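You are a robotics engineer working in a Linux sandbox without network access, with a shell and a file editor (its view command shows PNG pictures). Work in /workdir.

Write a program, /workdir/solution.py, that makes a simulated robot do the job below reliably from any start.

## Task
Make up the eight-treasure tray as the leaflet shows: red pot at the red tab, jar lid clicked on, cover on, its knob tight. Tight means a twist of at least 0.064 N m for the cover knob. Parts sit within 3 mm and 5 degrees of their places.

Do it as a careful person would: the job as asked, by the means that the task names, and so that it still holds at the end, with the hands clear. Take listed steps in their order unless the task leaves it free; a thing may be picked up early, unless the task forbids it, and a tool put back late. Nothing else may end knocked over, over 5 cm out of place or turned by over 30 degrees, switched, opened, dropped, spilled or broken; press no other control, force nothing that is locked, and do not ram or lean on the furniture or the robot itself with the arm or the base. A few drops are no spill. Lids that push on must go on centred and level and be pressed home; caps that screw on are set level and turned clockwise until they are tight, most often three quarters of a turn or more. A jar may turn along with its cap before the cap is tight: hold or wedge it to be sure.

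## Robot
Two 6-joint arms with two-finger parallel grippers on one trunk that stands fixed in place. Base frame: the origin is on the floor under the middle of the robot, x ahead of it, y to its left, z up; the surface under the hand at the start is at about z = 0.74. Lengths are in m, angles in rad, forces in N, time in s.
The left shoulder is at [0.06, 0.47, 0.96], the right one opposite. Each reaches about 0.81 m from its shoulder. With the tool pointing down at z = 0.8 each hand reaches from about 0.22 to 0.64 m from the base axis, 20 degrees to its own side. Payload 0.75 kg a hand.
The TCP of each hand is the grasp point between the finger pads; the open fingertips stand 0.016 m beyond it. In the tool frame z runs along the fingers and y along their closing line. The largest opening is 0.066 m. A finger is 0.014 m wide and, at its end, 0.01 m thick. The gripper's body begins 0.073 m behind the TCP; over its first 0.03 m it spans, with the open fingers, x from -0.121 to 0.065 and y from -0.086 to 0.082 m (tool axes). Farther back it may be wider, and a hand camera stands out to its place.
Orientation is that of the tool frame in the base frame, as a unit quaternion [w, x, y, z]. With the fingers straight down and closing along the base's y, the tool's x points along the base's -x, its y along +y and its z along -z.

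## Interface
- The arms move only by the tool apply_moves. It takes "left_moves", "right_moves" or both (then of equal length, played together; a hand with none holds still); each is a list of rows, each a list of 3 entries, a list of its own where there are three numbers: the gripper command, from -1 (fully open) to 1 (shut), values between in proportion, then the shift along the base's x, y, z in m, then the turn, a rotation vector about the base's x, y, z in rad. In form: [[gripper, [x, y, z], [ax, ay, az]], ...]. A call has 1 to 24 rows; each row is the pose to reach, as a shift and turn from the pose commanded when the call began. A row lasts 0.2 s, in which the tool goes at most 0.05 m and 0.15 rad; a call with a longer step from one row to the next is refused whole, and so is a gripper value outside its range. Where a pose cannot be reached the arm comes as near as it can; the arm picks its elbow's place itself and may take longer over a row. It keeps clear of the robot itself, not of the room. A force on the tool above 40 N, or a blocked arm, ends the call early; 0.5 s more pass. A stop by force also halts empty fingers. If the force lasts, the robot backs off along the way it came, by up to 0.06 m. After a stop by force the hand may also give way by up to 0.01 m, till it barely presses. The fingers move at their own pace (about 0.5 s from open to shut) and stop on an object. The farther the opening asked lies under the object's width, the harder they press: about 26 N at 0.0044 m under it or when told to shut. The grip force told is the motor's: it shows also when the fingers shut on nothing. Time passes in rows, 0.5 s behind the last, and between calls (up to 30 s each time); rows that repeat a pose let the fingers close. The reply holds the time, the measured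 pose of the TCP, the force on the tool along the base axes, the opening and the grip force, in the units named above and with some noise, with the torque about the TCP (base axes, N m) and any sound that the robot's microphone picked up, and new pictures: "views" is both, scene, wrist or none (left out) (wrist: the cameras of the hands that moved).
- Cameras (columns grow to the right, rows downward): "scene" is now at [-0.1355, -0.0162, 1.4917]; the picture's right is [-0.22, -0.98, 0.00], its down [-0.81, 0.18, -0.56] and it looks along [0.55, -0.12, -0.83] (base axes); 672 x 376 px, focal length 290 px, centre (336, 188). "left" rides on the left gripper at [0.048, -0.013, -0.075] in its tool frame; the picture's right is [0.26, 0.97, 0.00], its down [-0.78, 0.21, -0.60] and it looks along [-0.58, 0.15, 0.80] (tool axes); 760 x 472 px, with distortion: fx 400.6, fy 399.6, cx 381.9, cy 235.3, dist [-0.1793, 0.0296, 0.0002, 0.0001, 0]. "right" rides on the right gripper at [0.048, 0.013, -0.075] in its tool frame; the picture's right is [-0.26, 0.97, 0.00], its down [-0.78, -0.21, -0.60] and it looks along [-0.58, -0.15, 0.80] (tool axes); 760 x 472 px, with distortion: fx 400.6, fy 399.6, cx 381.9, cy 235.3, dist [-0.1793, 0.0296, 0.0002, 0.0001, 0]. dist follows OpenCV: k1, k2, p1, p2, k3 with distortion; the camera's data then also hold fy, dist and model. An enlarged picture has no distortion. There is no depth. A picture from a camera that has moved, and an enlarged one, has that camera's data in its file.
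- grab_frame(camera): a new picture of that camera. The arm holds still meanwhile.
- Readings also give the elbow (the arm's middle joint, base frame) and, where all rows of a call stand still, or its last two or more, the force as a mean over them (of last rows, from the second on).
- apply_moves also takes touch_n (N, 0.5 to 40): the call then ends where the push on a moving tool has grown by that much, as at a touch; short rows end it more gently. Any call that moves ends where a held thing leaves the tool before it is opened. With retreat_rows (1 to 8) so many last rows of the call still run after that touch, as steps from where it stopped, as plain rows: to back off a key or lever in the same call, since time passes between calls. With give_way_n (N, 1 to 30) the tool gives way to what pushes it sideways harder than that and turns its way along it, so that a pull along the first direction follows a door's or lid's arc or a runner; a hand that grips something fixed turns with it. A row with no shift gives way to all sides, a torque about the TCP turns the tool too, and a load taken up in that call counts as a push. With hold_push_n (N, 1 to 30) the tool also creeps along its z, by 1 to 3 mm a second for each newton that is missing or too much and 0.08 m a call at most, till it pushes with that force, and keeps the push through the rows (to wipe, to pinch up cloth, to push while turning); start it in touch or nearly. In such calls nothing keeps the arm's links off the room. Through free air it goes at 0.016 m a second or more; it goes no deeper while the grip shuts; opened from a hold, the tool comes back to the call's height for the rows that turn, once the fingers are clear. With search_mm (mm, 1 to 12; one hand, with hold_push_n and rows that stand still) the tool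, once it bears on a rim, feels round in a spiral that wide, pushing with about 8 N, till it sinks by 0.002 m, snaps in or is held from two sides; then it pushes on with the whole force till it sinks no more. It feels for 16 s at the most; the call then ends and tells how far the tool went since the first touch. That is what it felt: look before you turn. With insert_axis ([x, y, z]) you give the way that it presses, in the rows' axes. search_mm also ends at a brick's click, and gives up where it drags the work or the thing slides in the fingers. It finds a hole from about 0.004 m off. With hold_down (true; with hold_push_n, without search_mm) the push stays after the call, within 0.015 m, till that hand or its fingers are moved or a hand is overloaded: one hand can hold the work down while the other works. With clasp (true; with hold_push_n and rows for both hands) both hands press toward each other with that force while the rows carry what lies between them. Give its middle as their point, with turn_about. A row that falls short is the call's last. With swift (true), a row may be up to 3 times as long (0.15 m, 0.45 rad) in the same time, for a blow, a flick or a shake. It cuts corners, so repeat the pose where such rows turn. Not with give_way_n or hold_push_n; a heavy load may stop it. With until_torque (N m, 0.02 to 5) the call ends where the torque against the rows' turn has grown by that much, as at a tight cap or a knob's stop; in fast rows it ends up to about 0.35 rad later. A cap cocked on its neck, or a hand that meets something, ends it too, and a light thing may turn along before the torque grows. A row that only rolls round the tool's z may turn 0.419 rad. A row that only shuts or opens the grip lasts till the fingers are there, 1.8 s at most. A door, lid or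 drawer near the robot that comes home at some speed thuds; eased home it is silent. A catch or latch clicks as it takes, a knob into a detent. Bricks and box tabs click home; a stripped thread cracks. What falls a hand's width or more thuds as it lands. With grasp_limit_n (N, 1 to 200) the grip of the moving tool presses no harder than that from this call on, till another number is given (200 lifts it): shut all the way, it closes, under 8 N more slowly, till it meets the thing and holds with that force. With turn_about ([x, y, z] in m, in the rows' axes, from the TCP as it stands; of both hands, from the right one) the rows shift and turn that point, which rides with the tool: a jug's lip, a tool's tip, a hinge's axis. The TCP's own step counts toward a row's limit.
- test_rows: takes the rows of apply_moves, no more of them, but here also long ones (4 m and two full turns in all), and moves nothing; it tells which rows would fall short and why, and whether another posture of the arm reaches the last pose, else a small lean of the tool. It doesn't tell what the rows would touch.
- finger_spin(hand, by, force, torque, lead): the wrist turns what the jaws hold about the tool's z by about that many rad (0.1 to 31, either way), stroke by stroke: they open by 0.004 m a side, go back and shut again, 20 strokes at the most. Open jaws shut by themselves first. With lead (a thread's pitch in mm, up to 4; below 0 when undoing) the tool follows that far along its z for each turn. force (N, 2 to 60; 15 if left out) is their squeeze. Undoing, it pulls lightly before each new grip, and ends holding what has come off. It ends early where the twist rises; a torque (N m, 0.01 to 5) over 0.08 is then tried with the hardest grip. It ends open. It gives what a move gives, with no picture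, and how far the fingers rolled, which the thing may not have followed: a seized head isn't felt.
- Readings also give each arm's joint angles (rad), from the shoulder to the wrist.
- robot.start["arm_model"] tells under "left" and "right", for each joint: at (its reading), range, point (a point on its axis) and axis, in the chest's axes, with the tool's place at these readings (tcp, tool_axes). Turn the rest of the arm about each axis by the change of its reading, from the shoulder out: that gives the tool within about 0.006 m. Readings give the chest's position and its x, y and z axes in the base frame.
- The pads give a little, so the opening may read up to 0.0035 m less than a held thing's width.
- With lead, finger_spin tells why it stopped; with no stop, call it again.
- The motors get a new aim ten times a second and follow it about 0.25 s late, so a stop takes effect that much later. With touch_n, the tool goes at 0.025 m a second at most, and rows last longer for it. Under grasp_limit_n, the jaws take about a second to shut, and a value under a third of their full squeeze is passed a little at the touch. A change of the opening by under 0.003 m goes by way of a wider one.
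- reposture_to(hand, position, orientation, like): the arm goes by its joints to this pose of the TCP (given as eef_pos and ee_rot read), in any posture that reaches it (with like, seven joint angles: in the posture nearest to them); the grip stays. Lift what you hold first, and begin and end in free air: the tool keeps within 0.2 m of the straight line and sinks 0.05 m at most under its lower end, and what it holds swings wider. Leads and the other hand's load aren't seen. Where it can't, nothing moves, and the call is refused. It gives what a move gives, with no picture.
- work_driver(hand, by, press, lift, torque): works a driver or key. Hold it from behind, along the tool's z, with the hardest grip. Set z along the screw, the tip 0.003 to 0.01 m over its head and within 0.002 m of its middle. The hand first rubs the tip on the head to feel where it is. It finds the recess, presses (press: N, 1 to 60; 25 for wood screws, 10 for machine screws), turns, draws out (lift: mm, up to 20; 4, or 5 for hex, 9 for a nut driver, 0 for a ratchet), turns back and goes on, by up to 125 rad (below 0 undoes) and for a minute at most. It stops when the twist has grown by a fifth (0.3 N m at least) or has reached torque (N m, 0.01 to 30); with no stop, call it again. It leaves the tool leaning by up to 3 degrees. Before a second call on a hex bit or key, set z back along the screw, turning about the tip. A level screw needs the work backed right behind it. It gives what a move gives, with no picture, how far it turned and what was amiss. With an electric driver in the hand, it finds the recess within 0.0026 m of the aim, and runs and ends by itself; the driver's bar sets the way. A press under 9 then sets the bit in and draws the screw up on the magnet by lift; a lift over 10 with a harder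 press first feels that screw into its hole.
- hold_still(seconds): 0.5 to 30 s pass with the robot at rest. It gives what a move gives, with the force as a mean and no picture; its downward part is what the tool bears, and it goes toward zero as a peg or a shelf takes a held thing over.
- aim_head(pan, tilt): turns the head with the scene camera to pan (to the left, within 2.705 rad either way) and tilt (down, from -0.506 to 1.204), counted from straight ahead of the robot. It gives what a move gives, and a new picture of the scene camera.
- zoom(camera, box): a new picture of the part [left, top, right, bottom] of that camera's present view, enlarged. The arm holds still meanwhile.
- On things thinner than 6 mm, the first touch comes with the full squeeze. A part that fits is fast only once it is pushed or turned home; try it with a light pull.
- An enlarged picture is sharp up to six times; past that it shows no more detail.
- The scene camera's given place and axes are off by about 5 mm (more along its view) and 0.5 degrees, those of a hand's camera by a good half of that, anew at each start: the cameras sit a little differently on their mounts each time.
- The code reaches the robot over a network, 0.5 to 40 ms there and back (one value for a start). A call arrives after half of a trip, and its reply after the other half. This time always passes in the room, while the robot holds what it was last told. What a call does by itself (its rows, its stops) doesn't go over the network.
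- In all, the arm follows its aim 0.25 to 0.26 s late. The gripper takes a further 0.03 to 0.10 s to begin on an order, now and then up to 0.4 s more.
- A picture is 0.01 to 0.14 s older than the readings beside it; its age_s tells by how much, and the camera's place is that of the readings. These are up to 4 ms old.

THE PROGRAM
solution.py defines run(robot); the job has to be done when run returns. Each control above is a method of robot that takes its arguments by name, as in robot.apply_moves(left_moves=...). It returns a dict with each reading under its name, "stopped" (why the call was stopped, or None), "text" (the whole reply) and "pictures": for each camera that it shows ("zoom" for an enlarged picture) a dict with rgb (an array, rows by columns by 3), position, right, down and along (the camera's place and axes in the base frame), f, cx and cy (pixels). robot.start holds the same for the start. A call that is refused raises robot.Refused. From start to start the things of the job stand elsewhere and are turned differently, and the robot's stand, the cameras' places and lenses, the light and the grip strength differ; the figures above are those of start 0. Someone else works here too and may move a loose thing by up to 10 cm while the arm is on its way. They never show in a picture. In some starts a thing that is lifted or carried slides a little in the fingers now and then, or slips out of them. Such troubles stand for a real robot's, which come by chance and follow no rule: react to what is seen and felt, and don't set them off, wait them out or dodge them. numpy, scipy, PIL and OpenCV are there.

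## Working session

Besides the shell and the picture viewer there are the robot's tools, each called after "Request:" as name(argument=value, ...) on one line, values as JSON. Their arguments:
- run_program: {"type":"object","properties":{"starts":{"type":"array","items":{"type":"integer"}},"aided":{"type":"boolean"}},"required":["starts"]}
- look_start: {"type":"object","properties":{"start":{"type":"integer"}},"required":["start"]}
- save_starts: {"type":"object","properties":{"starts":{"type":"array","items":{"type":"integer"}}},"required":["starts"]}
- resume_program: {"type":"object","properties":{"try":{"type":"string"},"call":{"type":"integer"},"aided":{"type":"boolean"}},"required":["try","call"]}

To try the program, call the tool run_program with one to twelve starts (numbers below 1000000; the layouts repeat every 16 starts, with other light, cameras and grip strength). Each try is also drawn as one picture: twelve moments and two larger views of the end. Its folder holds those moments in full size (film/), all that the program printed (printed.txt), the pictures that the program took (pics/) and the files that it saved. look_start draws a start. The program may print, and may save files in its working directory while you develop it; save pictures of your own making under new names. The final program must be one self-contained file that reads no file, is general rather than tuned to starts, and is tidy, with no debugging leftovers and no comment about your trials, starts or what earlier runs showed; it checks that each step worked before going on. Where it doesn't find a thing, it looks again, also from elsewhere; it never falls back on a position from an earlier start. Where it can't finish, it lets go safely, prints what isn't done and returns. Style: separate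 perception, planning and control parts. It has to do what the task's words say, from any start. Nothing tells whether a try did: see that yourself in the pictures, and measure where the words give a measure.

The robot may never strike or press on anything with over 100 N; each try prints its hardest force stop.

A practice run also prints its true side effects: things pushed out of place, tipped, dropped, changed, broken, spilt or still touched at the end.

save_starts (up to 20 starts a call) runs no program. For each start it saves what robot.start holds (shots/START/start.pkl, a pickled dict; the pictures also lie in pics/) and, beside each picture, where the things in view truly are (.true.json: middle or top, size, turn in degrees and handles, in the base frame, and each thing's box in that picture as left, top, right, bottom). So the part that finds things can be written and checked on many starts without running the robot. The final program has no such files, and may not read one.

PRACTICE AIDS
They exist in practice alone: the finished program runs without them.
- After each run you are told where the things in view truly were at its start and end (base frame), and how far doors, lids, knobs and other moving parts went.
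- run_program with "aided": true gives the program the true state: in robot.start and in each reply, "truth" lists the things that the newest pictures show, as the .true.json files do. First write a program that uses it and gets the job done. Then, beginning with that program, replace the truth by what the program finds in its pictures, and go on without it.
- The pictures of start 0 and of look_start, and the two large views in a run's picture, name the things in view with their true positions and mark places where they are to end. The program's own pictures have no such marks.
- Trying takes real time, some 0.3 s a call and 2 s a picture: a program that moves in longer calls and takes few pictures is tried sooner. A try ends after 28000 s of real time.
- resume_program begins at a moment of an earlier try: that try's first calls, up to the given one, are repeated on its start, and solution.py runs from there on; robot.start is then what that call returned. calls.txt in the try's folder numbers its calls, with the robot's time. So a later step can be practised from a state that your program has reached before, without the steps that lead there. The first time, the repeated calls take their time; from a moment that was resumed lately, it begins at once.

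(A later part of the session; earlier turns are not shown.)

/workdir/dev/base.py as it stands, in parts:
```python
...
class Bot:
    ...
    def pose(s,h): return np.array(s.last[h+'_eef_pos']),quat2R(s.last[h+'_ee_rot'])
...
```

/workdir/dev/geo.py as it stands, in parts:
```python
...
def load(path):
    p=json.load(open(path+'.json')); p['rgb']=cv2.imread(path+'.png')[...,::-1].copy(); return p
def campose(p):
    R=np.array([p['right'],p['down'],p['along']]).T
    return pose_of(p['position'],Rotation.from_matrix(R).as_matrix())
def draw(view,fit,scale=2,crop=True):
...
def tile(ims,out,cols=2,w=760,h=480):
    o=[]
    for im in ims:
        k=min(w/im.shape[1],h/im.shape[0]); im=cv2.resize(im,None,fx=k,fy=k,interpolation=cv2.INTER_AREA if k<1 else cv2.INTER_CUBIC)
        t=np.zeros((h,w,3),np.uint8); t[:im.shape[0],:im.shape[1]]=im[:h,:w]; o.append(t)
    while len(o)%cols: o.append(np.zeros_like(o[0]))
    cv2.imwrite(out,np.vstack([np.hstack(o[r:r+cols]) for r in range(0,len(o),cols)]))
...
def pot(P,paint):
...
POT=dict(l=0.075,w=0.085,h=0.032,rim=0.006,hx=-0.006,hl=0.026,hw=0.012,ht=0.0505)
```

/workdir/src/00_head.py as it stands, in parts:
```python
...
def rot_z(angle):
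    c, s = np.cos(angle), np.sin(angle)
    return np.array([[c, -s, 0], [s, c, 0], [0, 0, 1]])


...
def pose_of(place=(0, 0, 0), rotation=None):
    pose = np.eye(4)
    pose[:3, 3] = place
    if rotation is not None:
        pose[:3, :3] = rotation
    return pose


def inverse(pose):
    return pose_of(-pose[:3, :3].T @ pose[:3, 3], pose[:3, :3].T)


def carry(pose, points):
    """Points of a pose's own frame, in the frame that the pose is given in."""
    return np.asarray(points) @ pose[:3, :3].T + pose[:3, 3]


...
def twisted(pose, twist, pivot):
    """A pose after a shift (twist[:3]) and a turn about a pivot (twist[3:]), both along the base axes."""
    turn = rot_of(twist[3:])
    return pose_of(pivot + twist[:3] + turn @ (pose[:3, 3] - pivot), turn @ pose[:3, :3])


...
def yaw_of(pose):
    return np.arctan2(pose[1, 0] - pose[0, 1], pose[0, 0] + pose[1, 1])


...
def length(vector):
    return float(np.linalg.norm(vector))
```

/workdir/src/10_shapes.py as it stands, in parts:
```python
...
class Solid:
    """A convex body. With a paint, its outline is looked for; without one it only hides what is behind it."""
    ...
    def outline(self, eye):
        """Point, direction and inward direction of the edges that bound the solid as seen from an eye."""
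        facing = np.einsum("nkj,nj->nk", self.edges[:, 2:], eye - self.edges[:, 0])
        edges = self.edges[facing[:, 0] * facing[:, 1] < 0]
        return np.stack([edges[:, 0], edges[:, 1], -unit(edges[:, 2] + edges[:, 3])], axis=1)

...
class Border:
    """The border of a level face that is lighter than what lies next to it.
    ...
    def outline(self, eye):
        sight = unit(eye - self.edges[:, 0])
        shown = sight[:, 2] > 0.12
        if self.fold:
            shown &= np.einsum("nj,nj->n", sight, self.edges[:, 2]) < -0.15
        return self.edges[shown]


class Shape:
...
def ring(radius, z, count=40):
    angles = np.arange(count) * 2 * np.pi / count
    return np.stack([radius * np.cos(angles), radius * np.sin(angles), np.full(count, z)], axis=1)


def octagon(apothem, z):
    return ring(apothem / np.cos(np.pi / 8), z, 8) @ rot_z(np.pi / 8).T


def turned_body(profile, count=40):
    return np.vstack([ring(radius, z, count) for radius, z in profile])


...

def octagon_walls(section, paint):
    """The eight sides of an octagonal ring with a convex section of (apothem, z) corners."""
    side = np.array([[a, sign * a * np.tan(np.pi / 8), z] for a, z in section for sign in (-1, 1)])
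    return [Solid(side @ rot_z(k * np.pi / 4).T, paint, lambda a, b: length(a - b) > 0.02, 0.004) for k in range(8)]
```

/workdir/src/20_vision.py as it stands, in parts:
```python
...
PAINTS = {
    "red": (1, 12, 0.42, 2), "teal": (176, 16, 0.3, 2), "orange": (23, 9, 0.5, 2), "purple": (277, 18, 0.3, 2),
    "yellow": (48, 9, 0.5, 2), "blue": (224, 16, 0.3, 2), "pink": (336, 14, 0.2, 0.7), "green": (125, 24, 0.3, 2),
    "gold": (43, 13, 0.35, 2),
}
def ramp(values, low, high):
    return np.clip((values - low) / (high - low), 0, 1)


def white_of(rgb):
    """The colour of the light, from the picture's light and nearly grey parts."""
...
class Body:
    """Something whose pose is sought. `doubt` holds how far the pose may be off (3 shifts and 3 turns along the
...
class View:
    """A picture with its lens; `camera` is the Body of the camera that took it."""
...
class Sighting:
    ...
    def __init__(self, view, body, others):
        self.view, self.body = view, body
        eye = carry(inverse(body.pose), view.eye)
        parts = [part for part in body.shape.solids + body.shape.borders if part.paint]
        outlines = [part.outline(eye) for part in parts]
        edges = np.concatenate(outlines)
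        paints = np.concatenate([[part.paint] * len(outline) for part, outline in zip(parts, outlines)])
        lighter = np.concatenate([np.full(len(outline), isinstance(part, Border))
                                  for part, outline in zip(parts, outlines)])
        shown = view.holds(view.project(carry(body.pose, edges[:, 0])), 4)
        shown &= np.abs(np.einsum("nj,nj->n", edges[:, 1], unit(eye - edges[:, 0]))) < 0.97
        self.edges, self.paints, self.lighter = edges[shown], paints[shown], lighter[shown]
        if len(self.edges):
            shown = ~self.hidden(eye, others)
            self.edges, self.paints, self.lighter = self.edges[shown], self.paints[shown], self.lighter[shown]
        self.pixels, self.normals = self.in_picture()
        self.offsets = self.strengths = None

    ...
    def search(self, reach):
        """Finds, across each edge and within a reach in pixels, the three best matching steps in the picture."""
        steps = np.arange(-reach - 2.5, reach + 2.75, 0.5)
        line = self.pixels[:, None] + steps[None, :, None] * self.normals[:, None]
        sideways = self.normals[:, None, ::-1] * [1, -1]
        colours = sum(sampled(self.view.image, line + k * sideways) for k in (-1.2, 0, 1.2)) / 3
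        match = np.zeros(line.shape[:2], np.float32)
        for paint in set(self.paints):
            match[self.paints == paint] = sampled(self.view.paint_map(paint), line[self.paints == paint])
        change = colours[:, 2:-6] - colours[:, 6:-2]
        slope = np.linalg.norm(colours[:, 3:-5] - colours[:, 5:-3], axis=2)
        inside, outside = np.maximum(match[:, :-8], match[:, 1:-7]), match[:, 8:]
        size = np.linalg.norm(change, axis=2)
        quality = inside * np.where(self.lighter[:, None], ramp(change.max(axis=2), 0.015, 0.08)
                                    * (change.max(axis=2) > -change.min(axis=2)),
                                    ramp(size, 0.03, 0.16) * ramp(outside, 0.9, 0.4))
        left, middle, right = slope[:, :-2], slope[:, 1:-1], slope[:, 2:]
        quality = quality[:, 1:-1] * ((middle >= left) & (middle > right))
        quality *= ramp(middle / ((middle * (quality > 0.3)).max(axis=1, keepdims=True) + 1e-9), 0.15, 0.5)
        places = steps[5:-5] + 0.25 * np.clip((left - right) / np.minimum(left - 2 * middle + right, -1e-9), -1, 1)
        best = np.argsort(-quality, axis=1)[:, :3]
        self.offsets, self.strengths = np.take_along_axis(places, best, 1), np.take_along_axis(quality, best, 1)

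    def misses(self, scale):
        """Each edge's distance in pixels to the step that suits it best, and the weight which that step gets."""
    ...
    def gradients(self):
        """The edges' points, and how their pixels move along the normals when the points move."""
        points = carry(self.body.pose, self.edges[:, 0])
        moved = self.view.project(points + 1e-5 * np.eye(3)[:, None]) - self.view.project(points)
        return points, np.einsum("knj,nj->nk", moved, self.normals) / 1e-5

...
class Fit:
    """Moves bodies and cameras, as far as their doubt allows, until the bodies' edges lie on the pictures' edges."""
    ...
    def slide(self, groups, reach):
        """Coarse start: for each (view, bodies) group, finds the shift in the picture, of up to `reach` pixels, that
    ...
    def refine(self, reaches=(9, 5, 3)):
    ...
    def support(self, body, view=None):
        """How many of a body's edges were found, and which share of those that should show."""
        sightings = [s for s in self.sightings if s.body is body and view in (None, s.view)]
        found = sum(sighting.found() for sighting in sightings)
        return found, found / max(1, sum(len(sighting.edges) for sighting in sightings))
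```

View /workdir/tmp/a.png

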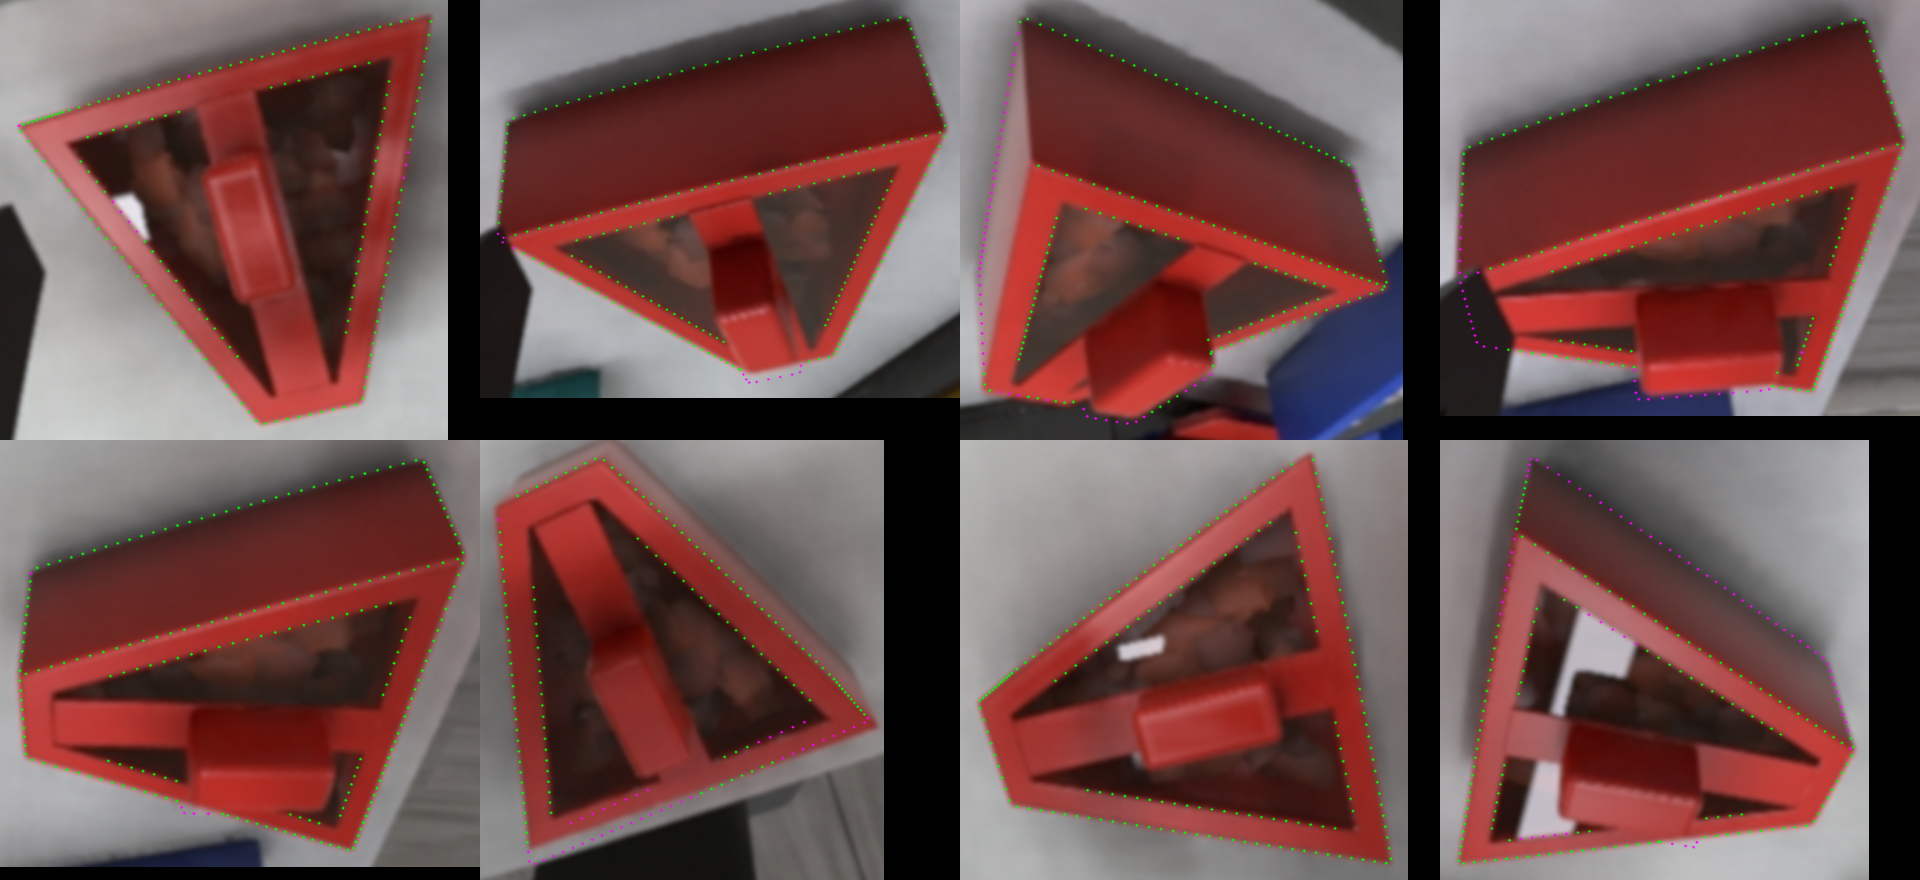

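```bash
cd /workdir; python3 - <<'EOF'
import re
s=open('src/20_vision.py').read()
s=s.replace('''    "red": (1, 12, 0.42, 2), "teal": (176, 16, 0.3, 2), "orange": (23, 9, 0.5, 2), "purple": (277, 18, 0.3, 2),
    "yellow": (48, 9, 0.5, 2), "blue": (224, 16, 0.3, 2), "pink": (336, 14, 0.2, 0.7), "green": (125, 24, 0.3, 2),
    "gold": (43, 13, 0.35, 2),''','''    "red": (1, 12, 0.2, 2), "teal": (176, 16, 0.2, 2), "orange": (23, 9, 0.25, 2), "purple": (277, 18, 0.2, 2),
    "yellow": (48, 9, 0.25, 2), "blue": (224, 16, 0.2, 2), "pink": (336, 14, 0.16, 0.7), "green": (125, 24, 0.2, 2),
    "gold": (43, 13, 0.3, 2),''')
s=s.replace('''ramp(size, 0.03, 0.16) * ramp(outside, 0.9, 0.4))''','''ramp(size, 0.03, 0.16) * (1 - 0.8 * ramp(outside, 0.4, 0.9)))''')
open('src/20_vision.py','w').write(s)
EOF
cat >> dev/geo.py <<'EOF'
def tray(P):
    g=lambda s:[P[k] for k in s.split()]
    A,zl,ao,ai,zt,ch,zc=g('A zl ao ai zt ch zc')
    dz,dw,dc,ra,rw,rz_=g('dz dw dc ra rw rz')
    lo=P['zb']
    S=[Solid(np.vstack([octagon(A,0),octagon(A,0.004)]),'black',spacing=0.004)]
    S+=octagon_walls([(A,0.004),(A,zl),(ai,zl),(ai,0.004)],'black')
    S+=octagon_walls([(ao,zl),(ao,zt-zc),(ao-ch,zt),(ai+P['chi'],zt),(ai,zt-P['zci']),(ai,zt-P['zg'])],'gold')
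    S+=octagon_walls([(ra-rw,lo),(ra-rw,rz_-dc),(ra,rz_),(ra+rw,rz_-dc),(ra+rw,lo)],'gold')
    d=np.array([[x,y,z] for x in ((ra+rw)/np.cos(np.pi/8)+0.001,ai/np.cos(np.pi/8)-0.001) for y,z in ((-dw,lo),(-dw,dz-dc),(0,dz),(dw,dz-dc),(dw,lo))])
    S+=[Solid(d@rot_z((k+0.5)*np.pi/4).T,'gold',lambda a,b:length(a-b)>0.03 and a[2]>lo+0.002,0.004) for k in range(8)]
    return Shape(S)
TRAY=dict(A=0.1175,zl=0.021,ao=0.112,ai=0.108,zt=0.030,ch=0.002,zc=0.004,chi=0.0003,zci=0.0003,zg=0.004,dz=0.02,dw=0.0015,dc=0.003,ra=0.030,rw=0.0015,rz=0.02,zb=0.005)
def cover(P):
    A,h,fw,fh,bh,dr,dh,sr,sh=[P[k] for k in 'A h fw fh bh dr dh sr sh'.split()]
    S=octagon_walls([(A,h),(A,h-fh),(A-fw,h-fh),(A-fw,h)],'gold')
    S+=octagon_walls([(A,0),(A,bh),(A-0.0005,bh),(A-0.0005,0)],'gold')
    S+=[Solid(turned_body([(dr,h-fh),(dr-0.0005,dh)],32),'gold'),Solid(turned_body([(sr,dh),(sr,sh-0.0012),(sr-0.001,sh)],16),'gold',spacing=0.001)]
    return Shape(S,clear=True)
COVER=dict(A=0.1165,h=0.0425,fw=0.004,fh=0.0006,bh=0.003,dr=0.015,dh=0.0445,sr=0.003,sh=0.054)
def jar(P):
    r,h,nr,ni,ht=[P[k] for k in 'r h nr ni ht'.split()]
    return Shape([Solid(turned_body([(r-0.002,0),(r,0.002),(r,h-0.002),(r-0.002,h)]),'white'),Solid(turned_body([(nr,h),(nr,ht)]),'white')],
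       [Border(ring(nr,ht),'white'),Border(ring(ni,ht)[::-1],'white')])
JAR=dict(r=0.0275,h=0.038,nr=0.024,ni=0.021,ht=0.046)
def lid(P):
    r,h,c=[P[k] for k in 'r h c'.split()]
    return Shape([Solid(turned_body([(r,0),(r,h-c),(r-0.3*c,h-0.3*c),(r-c,h)]),'gold')])
LID=dict(r=0.0285,h=0.012,c=0.002)
def knob(P):
    r,h0,h,c,br=[P[k] for k in 'r h0 h c br'.split()]
    return Shape([Solid(turned_body([(r-c,h0),(r,h0+c),(r,h-c),(r-c,h)],24),'red'),Solid(turned_body([(br,0),(br,h0)],24),'gold')])
KNOB=dict(r=0.0145,h0=0.008,h=0.026,c=0.001,br=0.01)
from scipy.spatial import cKDTree
def shapefit(fit,make,P,names,bodies,sig=0.002,outer=3):
    """joint GN on shape params + poses of a Fit"""
    P=dict(P); P0=dict(P)
    for it in range(outer):
        for b,a in bodies: b.shape=make(P,*a)
        fit.refine((4,3))
        ns=len(names); size=6*len(fit.free)+ns
        prior=np.r_[np.concatenate([1/np.square(b.doubt) for b in fit.free]),np.full(ns,1/sig**2)]
        N=np.diag(prior); g=-prior*np.r_[fit.twists.ravel(),[P[n]-P0[n] for n in names]]
        alt={}
        for n in names:
            Q=dict(P); Q[n]+=1e-4
            alt[n]={id(b):make(Q,*a) for b,a in bodies}
        for s in fit.sightings:
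            m,w=s.misses(1.5); pts,gr=s.gradients(); J=np.zeros((len(m),size))
            for body,sign in ((s.body,1),(s.view.camera,-1)):
                if body in fit.free:
                    k=fit.free.index(body); J[:,6*k:6*k+6]=sign*np.hstack([gr,np.cross(pts-fit.pivots[k]-fit.twists[k,:3],gr)])
            if id(s.body) in alt[names[0]]:
                eye=carry(inverse(s.body.pose),s.view.eye)
                for j,n in enumerate(names):
                    sh=alt[n][id(s.body)]
                    E=np.concatenate([p.outline(eye) for p in sh.solids+sh.borders if p.paint])
                    key=lambda e:np.hstack([e[:,0],0.004*e[:,2]])
                    dd,i=cKDTree(key(E)).query(key(s.edges))
                    d=E[i,0]-s.edges[:,0]; d-=E[i,1]*np.einsum('nj,nj->n',d,E[i,1])[:,None]
                    d[np.linalg.norm(d,axis=1)>4e-4]=0
                    J[:,size-ns+j]=np.einsum('nj,nj->n',d@s.body.pose[:3,:3].T,gr)/1e-4
            W=J.T*w/1.5**2; N+=W@J; g+=W@m
        C=np.linalg.inv(N); x=C@g
        for j,n in enumerate(names): P[n]+=x[size-ns+j]
        fit.twists+=x[:size-ns].reshape(-1,6)
        for k,b in enumerate(fit.free): b.pose=twisted(fit.origins[k],fit.twists[k],fit.pivots[k])
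    print('  '.join('%s=%.2f(%.2f)'%(n,P[n]*1e3,np.sqrt(C[size-ns+j,size-ns+j])*1e3) for j,n in enumerate(names)))
    for b,a in bodies: b.shape=make(P,*a)
    fit.refine((3,))
    return P
def handview(f,white=None,cam=None):
    p=load(f)
    if cam is None:
        cam=Body(campose(p),doubt=[.006]*3+[.05]*3); cam.pivot=cam.pose[:3,3]+0.09*cam.pose[:3,2]
        cam.pose=twisted(cam.pose,np.r_[-0.003,0.002,0,np.array([1,0.5,2.4])*DEG],cam.pivot) if 'right' in f else cam.pose
    return View(p,cam,white)
EOF
cat > dev/g2.py <<'EOF'
exec(open('/workdir/dev/geo.py').read())
files=['runs/004_start0/pics/%03d_right'%i for i in (5,6,7,9)]+['runs/005_start0/pics/%03d_right'%i for i in (5,9,13,18)]
b=Body(pose_of([0.316,-0.135,0.74],rot_z(2*DEG)),pot(POT,'red'))
V=[handview(f) for f in files]
for v in V: Fit([v],[b]).slide([(v,[b])],48).refine((12,9,5,3))
fit=Fit(V,[b]); P=shapefit(fit,pot,POT,'w h rim ht hx hl hw'.split(),[(b,('red',))])
print([fit.support(b,v) for v in V])
t=Body(pose_of([0.5135,-0.025,0.74]),tray(TRAY))
V=[handview('runs/005_start0/pics/%03d_right'%i) for i in (22,25,28,37,69)]+[handview('runs/004_start0/pics/%03d_right'%i) for i in (15,23)]+[handview('runs/005_start0/pics/%03d_left'%i) for i in (119,126)]
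for v in V: Fit([v],[t]).slide([(v,[t])],48).refine((12,9,5,3))
V.append(handview('runs/005_start0/pics/039_zoom',V[3].white,V[3].camera))
fit=Fit(V,[t]); P=shapefit(fit,tray,TRAY,'zl ao ai zt ch zc zg dz dw ra rw rz'.split(),[(t,())],outer=5)
print([fit.support(t,v) for v in V])
tile([draw(v,fit,2) for v in [V[i] for i in (0,2,3,6,8,9)]],'tmp/a.png',2,900,560)
EOF
time python3 dev/g2.py
```

```text
w=84.85(0.16)  h=31.42(0.14)  rim=5.99(0.05)  ht=48.90(0.34)  hx=-6.83(0.47)  hl=24.91(0.82)  hw=11.95(0.96)
[(167, 0.9488636363636364), (216, 0.9773755656108597), (171, 0.7990654205607477), (193, 0.9323671497584541), (212, 0.9906542056074766), (191, 0.834061135371179), (176, 1.0), (172, 0.8037383177570093)]
zl=18.68(0.25)  ao=111.25(0.08)  ai=108.45(0.10)  zt=28.86(0.25)  ch=1.21(0.41)  zc=0.50(0.16)  zg=3.93(1.01)  dz=19.75(0.23)  dw=1.41(0.07)  ra=30.61(0.09)  rw=1.67(0.13)  rz=19.91(0.26)
[(555, 0.7602739726027398), (368, 0.6237288135593221), (340, 0.5892547660311959), (395, 0.6370967741935484), (493, 0.6973125884016973), (380, 0.7024029574861368), (434, 0.6813186813186813), (573, 0.8352769679300291), (508, 0.7514792899408284), (81, 0.38388625592417064)]
real	0m16.756s
user	0m17.159s
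sys	0m3.076s
```

View /workdir/tmp/a.png

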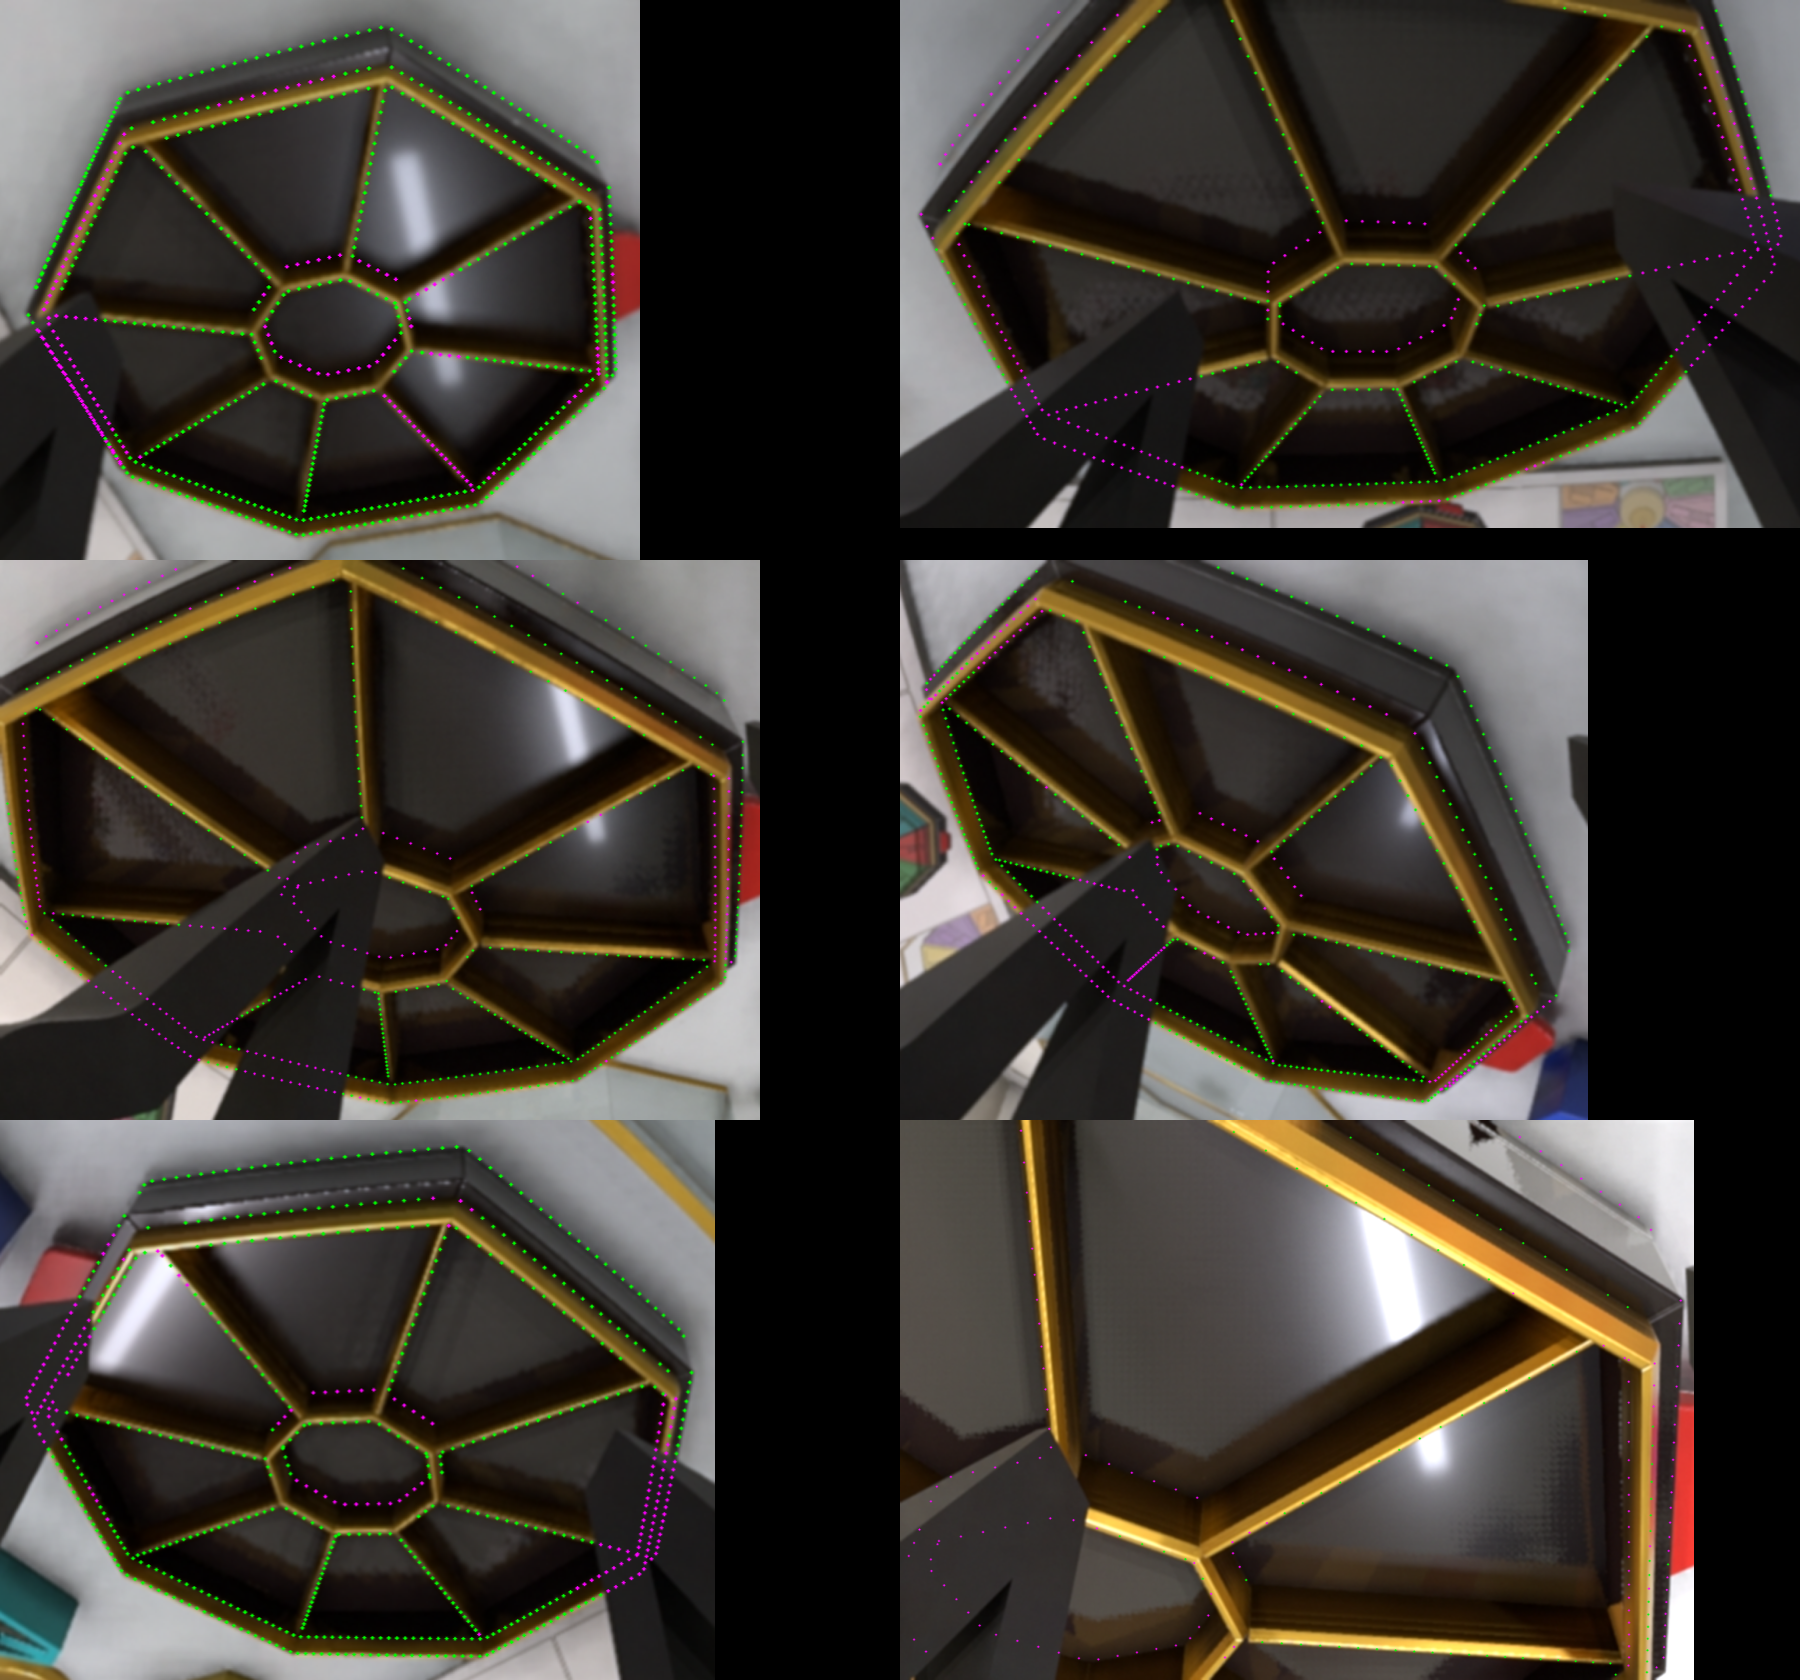

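```bash
cd /workdir; cat >> dev/geo.py <<'EOF'
POT.update(h=0.0314,ht=0.049,hx=-0.0068,hl=0.025)
def tray(P):
    g=lambda s:[P[k] for k in s.split()]
    A,zl,ao,ai,zt,ch,zc=g('A zl ao ai zt ch zc')
    dz,dw,dc,ra,rw,rz_=g('dz dw dc ra rw rz')
    lo=P['zb']
    S=[Solid(np.vstack([octagon(A,0),octagon(A,0.004)]),'black',lambda a,b:max(a[2],b[2])<0.001,spacing=0.004)]
    S+=octagon_walls([(A,0.004),(A,zl),(ai,zl),(ai,0.004)],'black',zl-0.001)
    S+=octagon_walls([(ao,zl),(ao,zt-zc),(ao-ch,zt),(ai+P['chi'],zt),(ai,zt-P['zci']),(ai,zl)],'gold',zl+0.001)
    S+=octagon_walls([(ra-rw,lo),(ra-rw,rz_-dc),(ra,rz_),(ra+rw,rz_-dc),(ra+rw,lo)],'gold',lo+0.001)
    d=np.array([[x,y,z] for x in ((ra+rw)/np.cos(np.pi/8)+0.001,ai/np.cos(np.pi/8)-0.001) for y,z in ((-dw,lo),(-dw,dz-dc),(0,dz),(dw,dz-dc),(dw,lo))])
    S+=[Solid(d@rot_z((k+0.5)*np.pi/4).T,'gold',lambda a,b:length(a-b)>0.03 and a[2]>lo+0.002,0.004) for k in range(8)]
    return Shape(S)
TRAY.update(zl=0.019,ao=0.1113,ai=0.1084,zt=0.029,ch=0.0012,zc=0.002,dz=0.0198,dw=0.0014,ra=0.0306,rw=0.0015,rz=0.0198)
EOF
python3 - <<'EOF'
s=open('/workdir/src/10_shapes.py').read()
s=s.replace('''def octagon_walls(section, paint):
    """The eight sides of an octagonal ring with a convex section of (apothem, z) corners."""
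    side = np.array([[a, sign * a * np.tan(np.pi / 8), z] for a, z in section for sign in (-1, 1)])
    return [Solid(side @ rot_z(k * np.pi / 4).T, paint, lambda a, b: length(a - b) > 0.02, 0.004) for k in range(8)]
''','''def octagon_walls(section, paint, shown_above=-1.0):
    """The eight sides of an octagonal ring with a convex section of (apothem, z) corners."""
    side = np.array([[a, sign * a * np.tan(np.pi / 8), z] for a, z in section for sign in (-1, 1)])
    return [Solid(side @ rot_z(k * np.pi / 4).T, paint, lambda a, b: length(a - b) > 0.02 and a[2] > shown_above, 0.004)
            for k in range(8)]
''')
open('/workdir/src/10_shapes.py','w').write(s)
EOF
cat > dev/g3.py <<'EOF'
exec(open('/workdir/dev/geo.py').read())
T={t['name']:t for t in json.load(open('shots/0/pics/000_scene.true.json'))['things']}
def body(n,sh,dyaw=90,dx=0):
    t=T[n]; return Body(pose_of([t['centre'][0]+dx,t['centre'][1],0.74],rot_z((t['yaw']+dyaw)*DEG)),sh,[3e-4,3e-4,1e-5,1e-5,1e-5,0.005])
cols='red teal orange purple yellow blue green'.split()
pots=[body(c+' snack pot',pot(POT,c)) for c in cols]
t=body('lacquer tray',tray(TRAY),dx=0.0085); t.doubt[0]=0.002
c=body('tray cover',cover(COVER)); j=body('seed jar',jar(JAR)); l=body('jar lid',lid(LID)); k=body('cover knob',knob(KNOB))
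p0=load('runs/004_start0/pics/000_scene'); W=white_of(p0['rgb'])
cam=Body(campose(p0),doubt=[.006]*3+[.01]*3)
V=[View(load('runs/004_start0/pics/%03d_zoom'%i),cam) for i in range(59,66)]
print(W,[v.white for v in V])
allb=pots+[t,c,j,l,k]
f=Fit(V,allb).slide([(v,pots) for v in V[2:5]],30).refine((9,5,3))
print('cam',f.twists[0,:3]*1e3,f.twists[0,3:]/DEG)
P=shapefit(f,pot,POT,'l w h rim ht'.split(),[(b,(cc,)) for b,cc in zip(pots,cols)])
# hand views tied in
def hv(fs,bs,zoom={}):
    out=[]
    for fn in fs:
        v=handview(fn); d=[b.doubt for b in bs]
        for b in bs: b.doubt=None
        Fit([v],bs,allb).slide([(v,bs)],48).refine((12,9,5,3))
        for b,x in zip(bs,d): b.doubt=x
        out.append(v)
        if fn in zoom: out.append(handview(zoom[fn],v.white,v.camera))
    return out
R5='runs/005_start0/pics/%03d_'
H=hv([R5%i+'right' for i in (5,9,13,18,22,25,28,37,69)]+[R5%i+'left' for i in (119,126)],pots+[t])
f=Fit(V+H,allb)
P=shapefit(f,pot,P,'l w h rim ht hx hl'.split(),[(b,(cc,)) for b,cc in zip(pots,cols)])
PT=shapefit(f,tray,TRAY,'A zl ao ai zt dz dw ra rw rz'.split(),[(t,())])
PC=shapefit(f,cover,COVER,'A h fw bh dr dh sh'.split(),[(c,())])
P=shapefit(f,pot,P,'l w h rim ht hx hl'.split(),[(b,(cc,)) for b,cc in zip(pots,cols)])
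PT=shapefit(f,tray,PT,'A zl ao ai zt dz dw ra rw rz'.split(),[(t,())])
for b in allb: print(b.pose[:3,3]*1e3,yaw_of(b.pose)/DEG,f.support(b))
for v in H:
    i=H.index(v)
tile([draw(v,f,2,False) for v in [V[i] for i in (0,1,4,5)]],'tmp/a.png',2,900,504)
EOF
time python3 dev/g3.py
```

```text
[176. 164. 142.] [array([189., 177., 161.], dtype=float32), array([157., 153., 138.], dtype=float32), array([184., 172., 159.], dtype=float32), array([201., 188., 172.], dtype=float32), array([206., 193., 175.], dtype=float32), array([198., 185., 170.], dtype=float32), array([191., 174., 156.], dtype=float32)]
cam [-0.87  2.29 -0.23] [ 0.01  0.08 -0.19]
l=73.91(0.10)  w=83.78(0.08)  h=31.61(0.12)  rim=5.93(0.05)  ht=49.00(2.00)
l=73.93(0.06)  w=83.66(0.06)  h=31.91(0.06)  rim=5.92(0.03)  ht=49.04(0.15)  hx=-7.41(0.21)  hl=24.42(0.42)
A=117.52(0.07)  zl=19.80(0.29)  ao=112.64(0.07)  ai=108.49(0.08)  zt=28.45(0.11)  dz=19.76(0.08)  dw=1.54(0.06)  ra=30.58(0.09)  rw=1.65(0.16)  rz=19.88(0.13)
A=116.65(0.06)  h=42.27(0.09)  fw=4.09(0.06)  bh=3.22(0.13)  dr=15.58(0.16)  dh=43.46(0.29)  sh=52.79(0.53)
l=73.96(0.06)  w=83.70(0.05)  h=31.96(0.06)  rim=5.92(0.03)  ht=49.13(0.15)  hx=-7.55(0.21)  hl=24.16(0.42)
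A=117.57(0.07)  zl=19.75(0.29)  ao=112.70(0.07)  ai=108.52(0.08)  zt=28.43(0.11)  dz=19.72(0.08)  dw=1.54(0.06)  ra=30.62(0.09)  rw=1.79(0.15)  rz=19.80(0.13)
[ 316.14 -134.74  740.  ] 1.5792601526258911 (1426, 0.8498212157330155)
[ 432.46 -238.98  740.  ] 4.83872300459455 (1134, 0.83690036900369)
[303.39 333.03 740.  ] 174.09003294065053 (911, 0.9305413687436159)
[311.93  97.74 740.  ] -1.7508779285924139 (689, 0.5366043613707165)
[ 578.65 -262.4   740.  ] 94.76828290507423 (899, 0.8513257575757576)
[330.69 -16.67 740.  ] -3.9806793463893584 (1227, 0.6847098214285714)
[328.22 225.02 740.  ] 2.2225204471437565 (748, 0.626465661641541)
[513.03 -25.1  740.  ] 0.03570860559623596 (3659, 0.7456694518035459)
[505.9  246.36 740.  ] -0.6939078449485301 (2159, 0.36469594594594595)
[ 341.88 -380.3   740.  ] -10.003479037844837 (263, 0.471326164874552)
[ 474.83 -345.45  740.  ] -179.01890536338576 (210, 0.9545454545454546)
[ 609.92 -358.52  740.  ] -102.99551313238986 (94, 0.8623853211009175)
real	1m12.204s
user	1m33.687s
sys	0m2.030s
```

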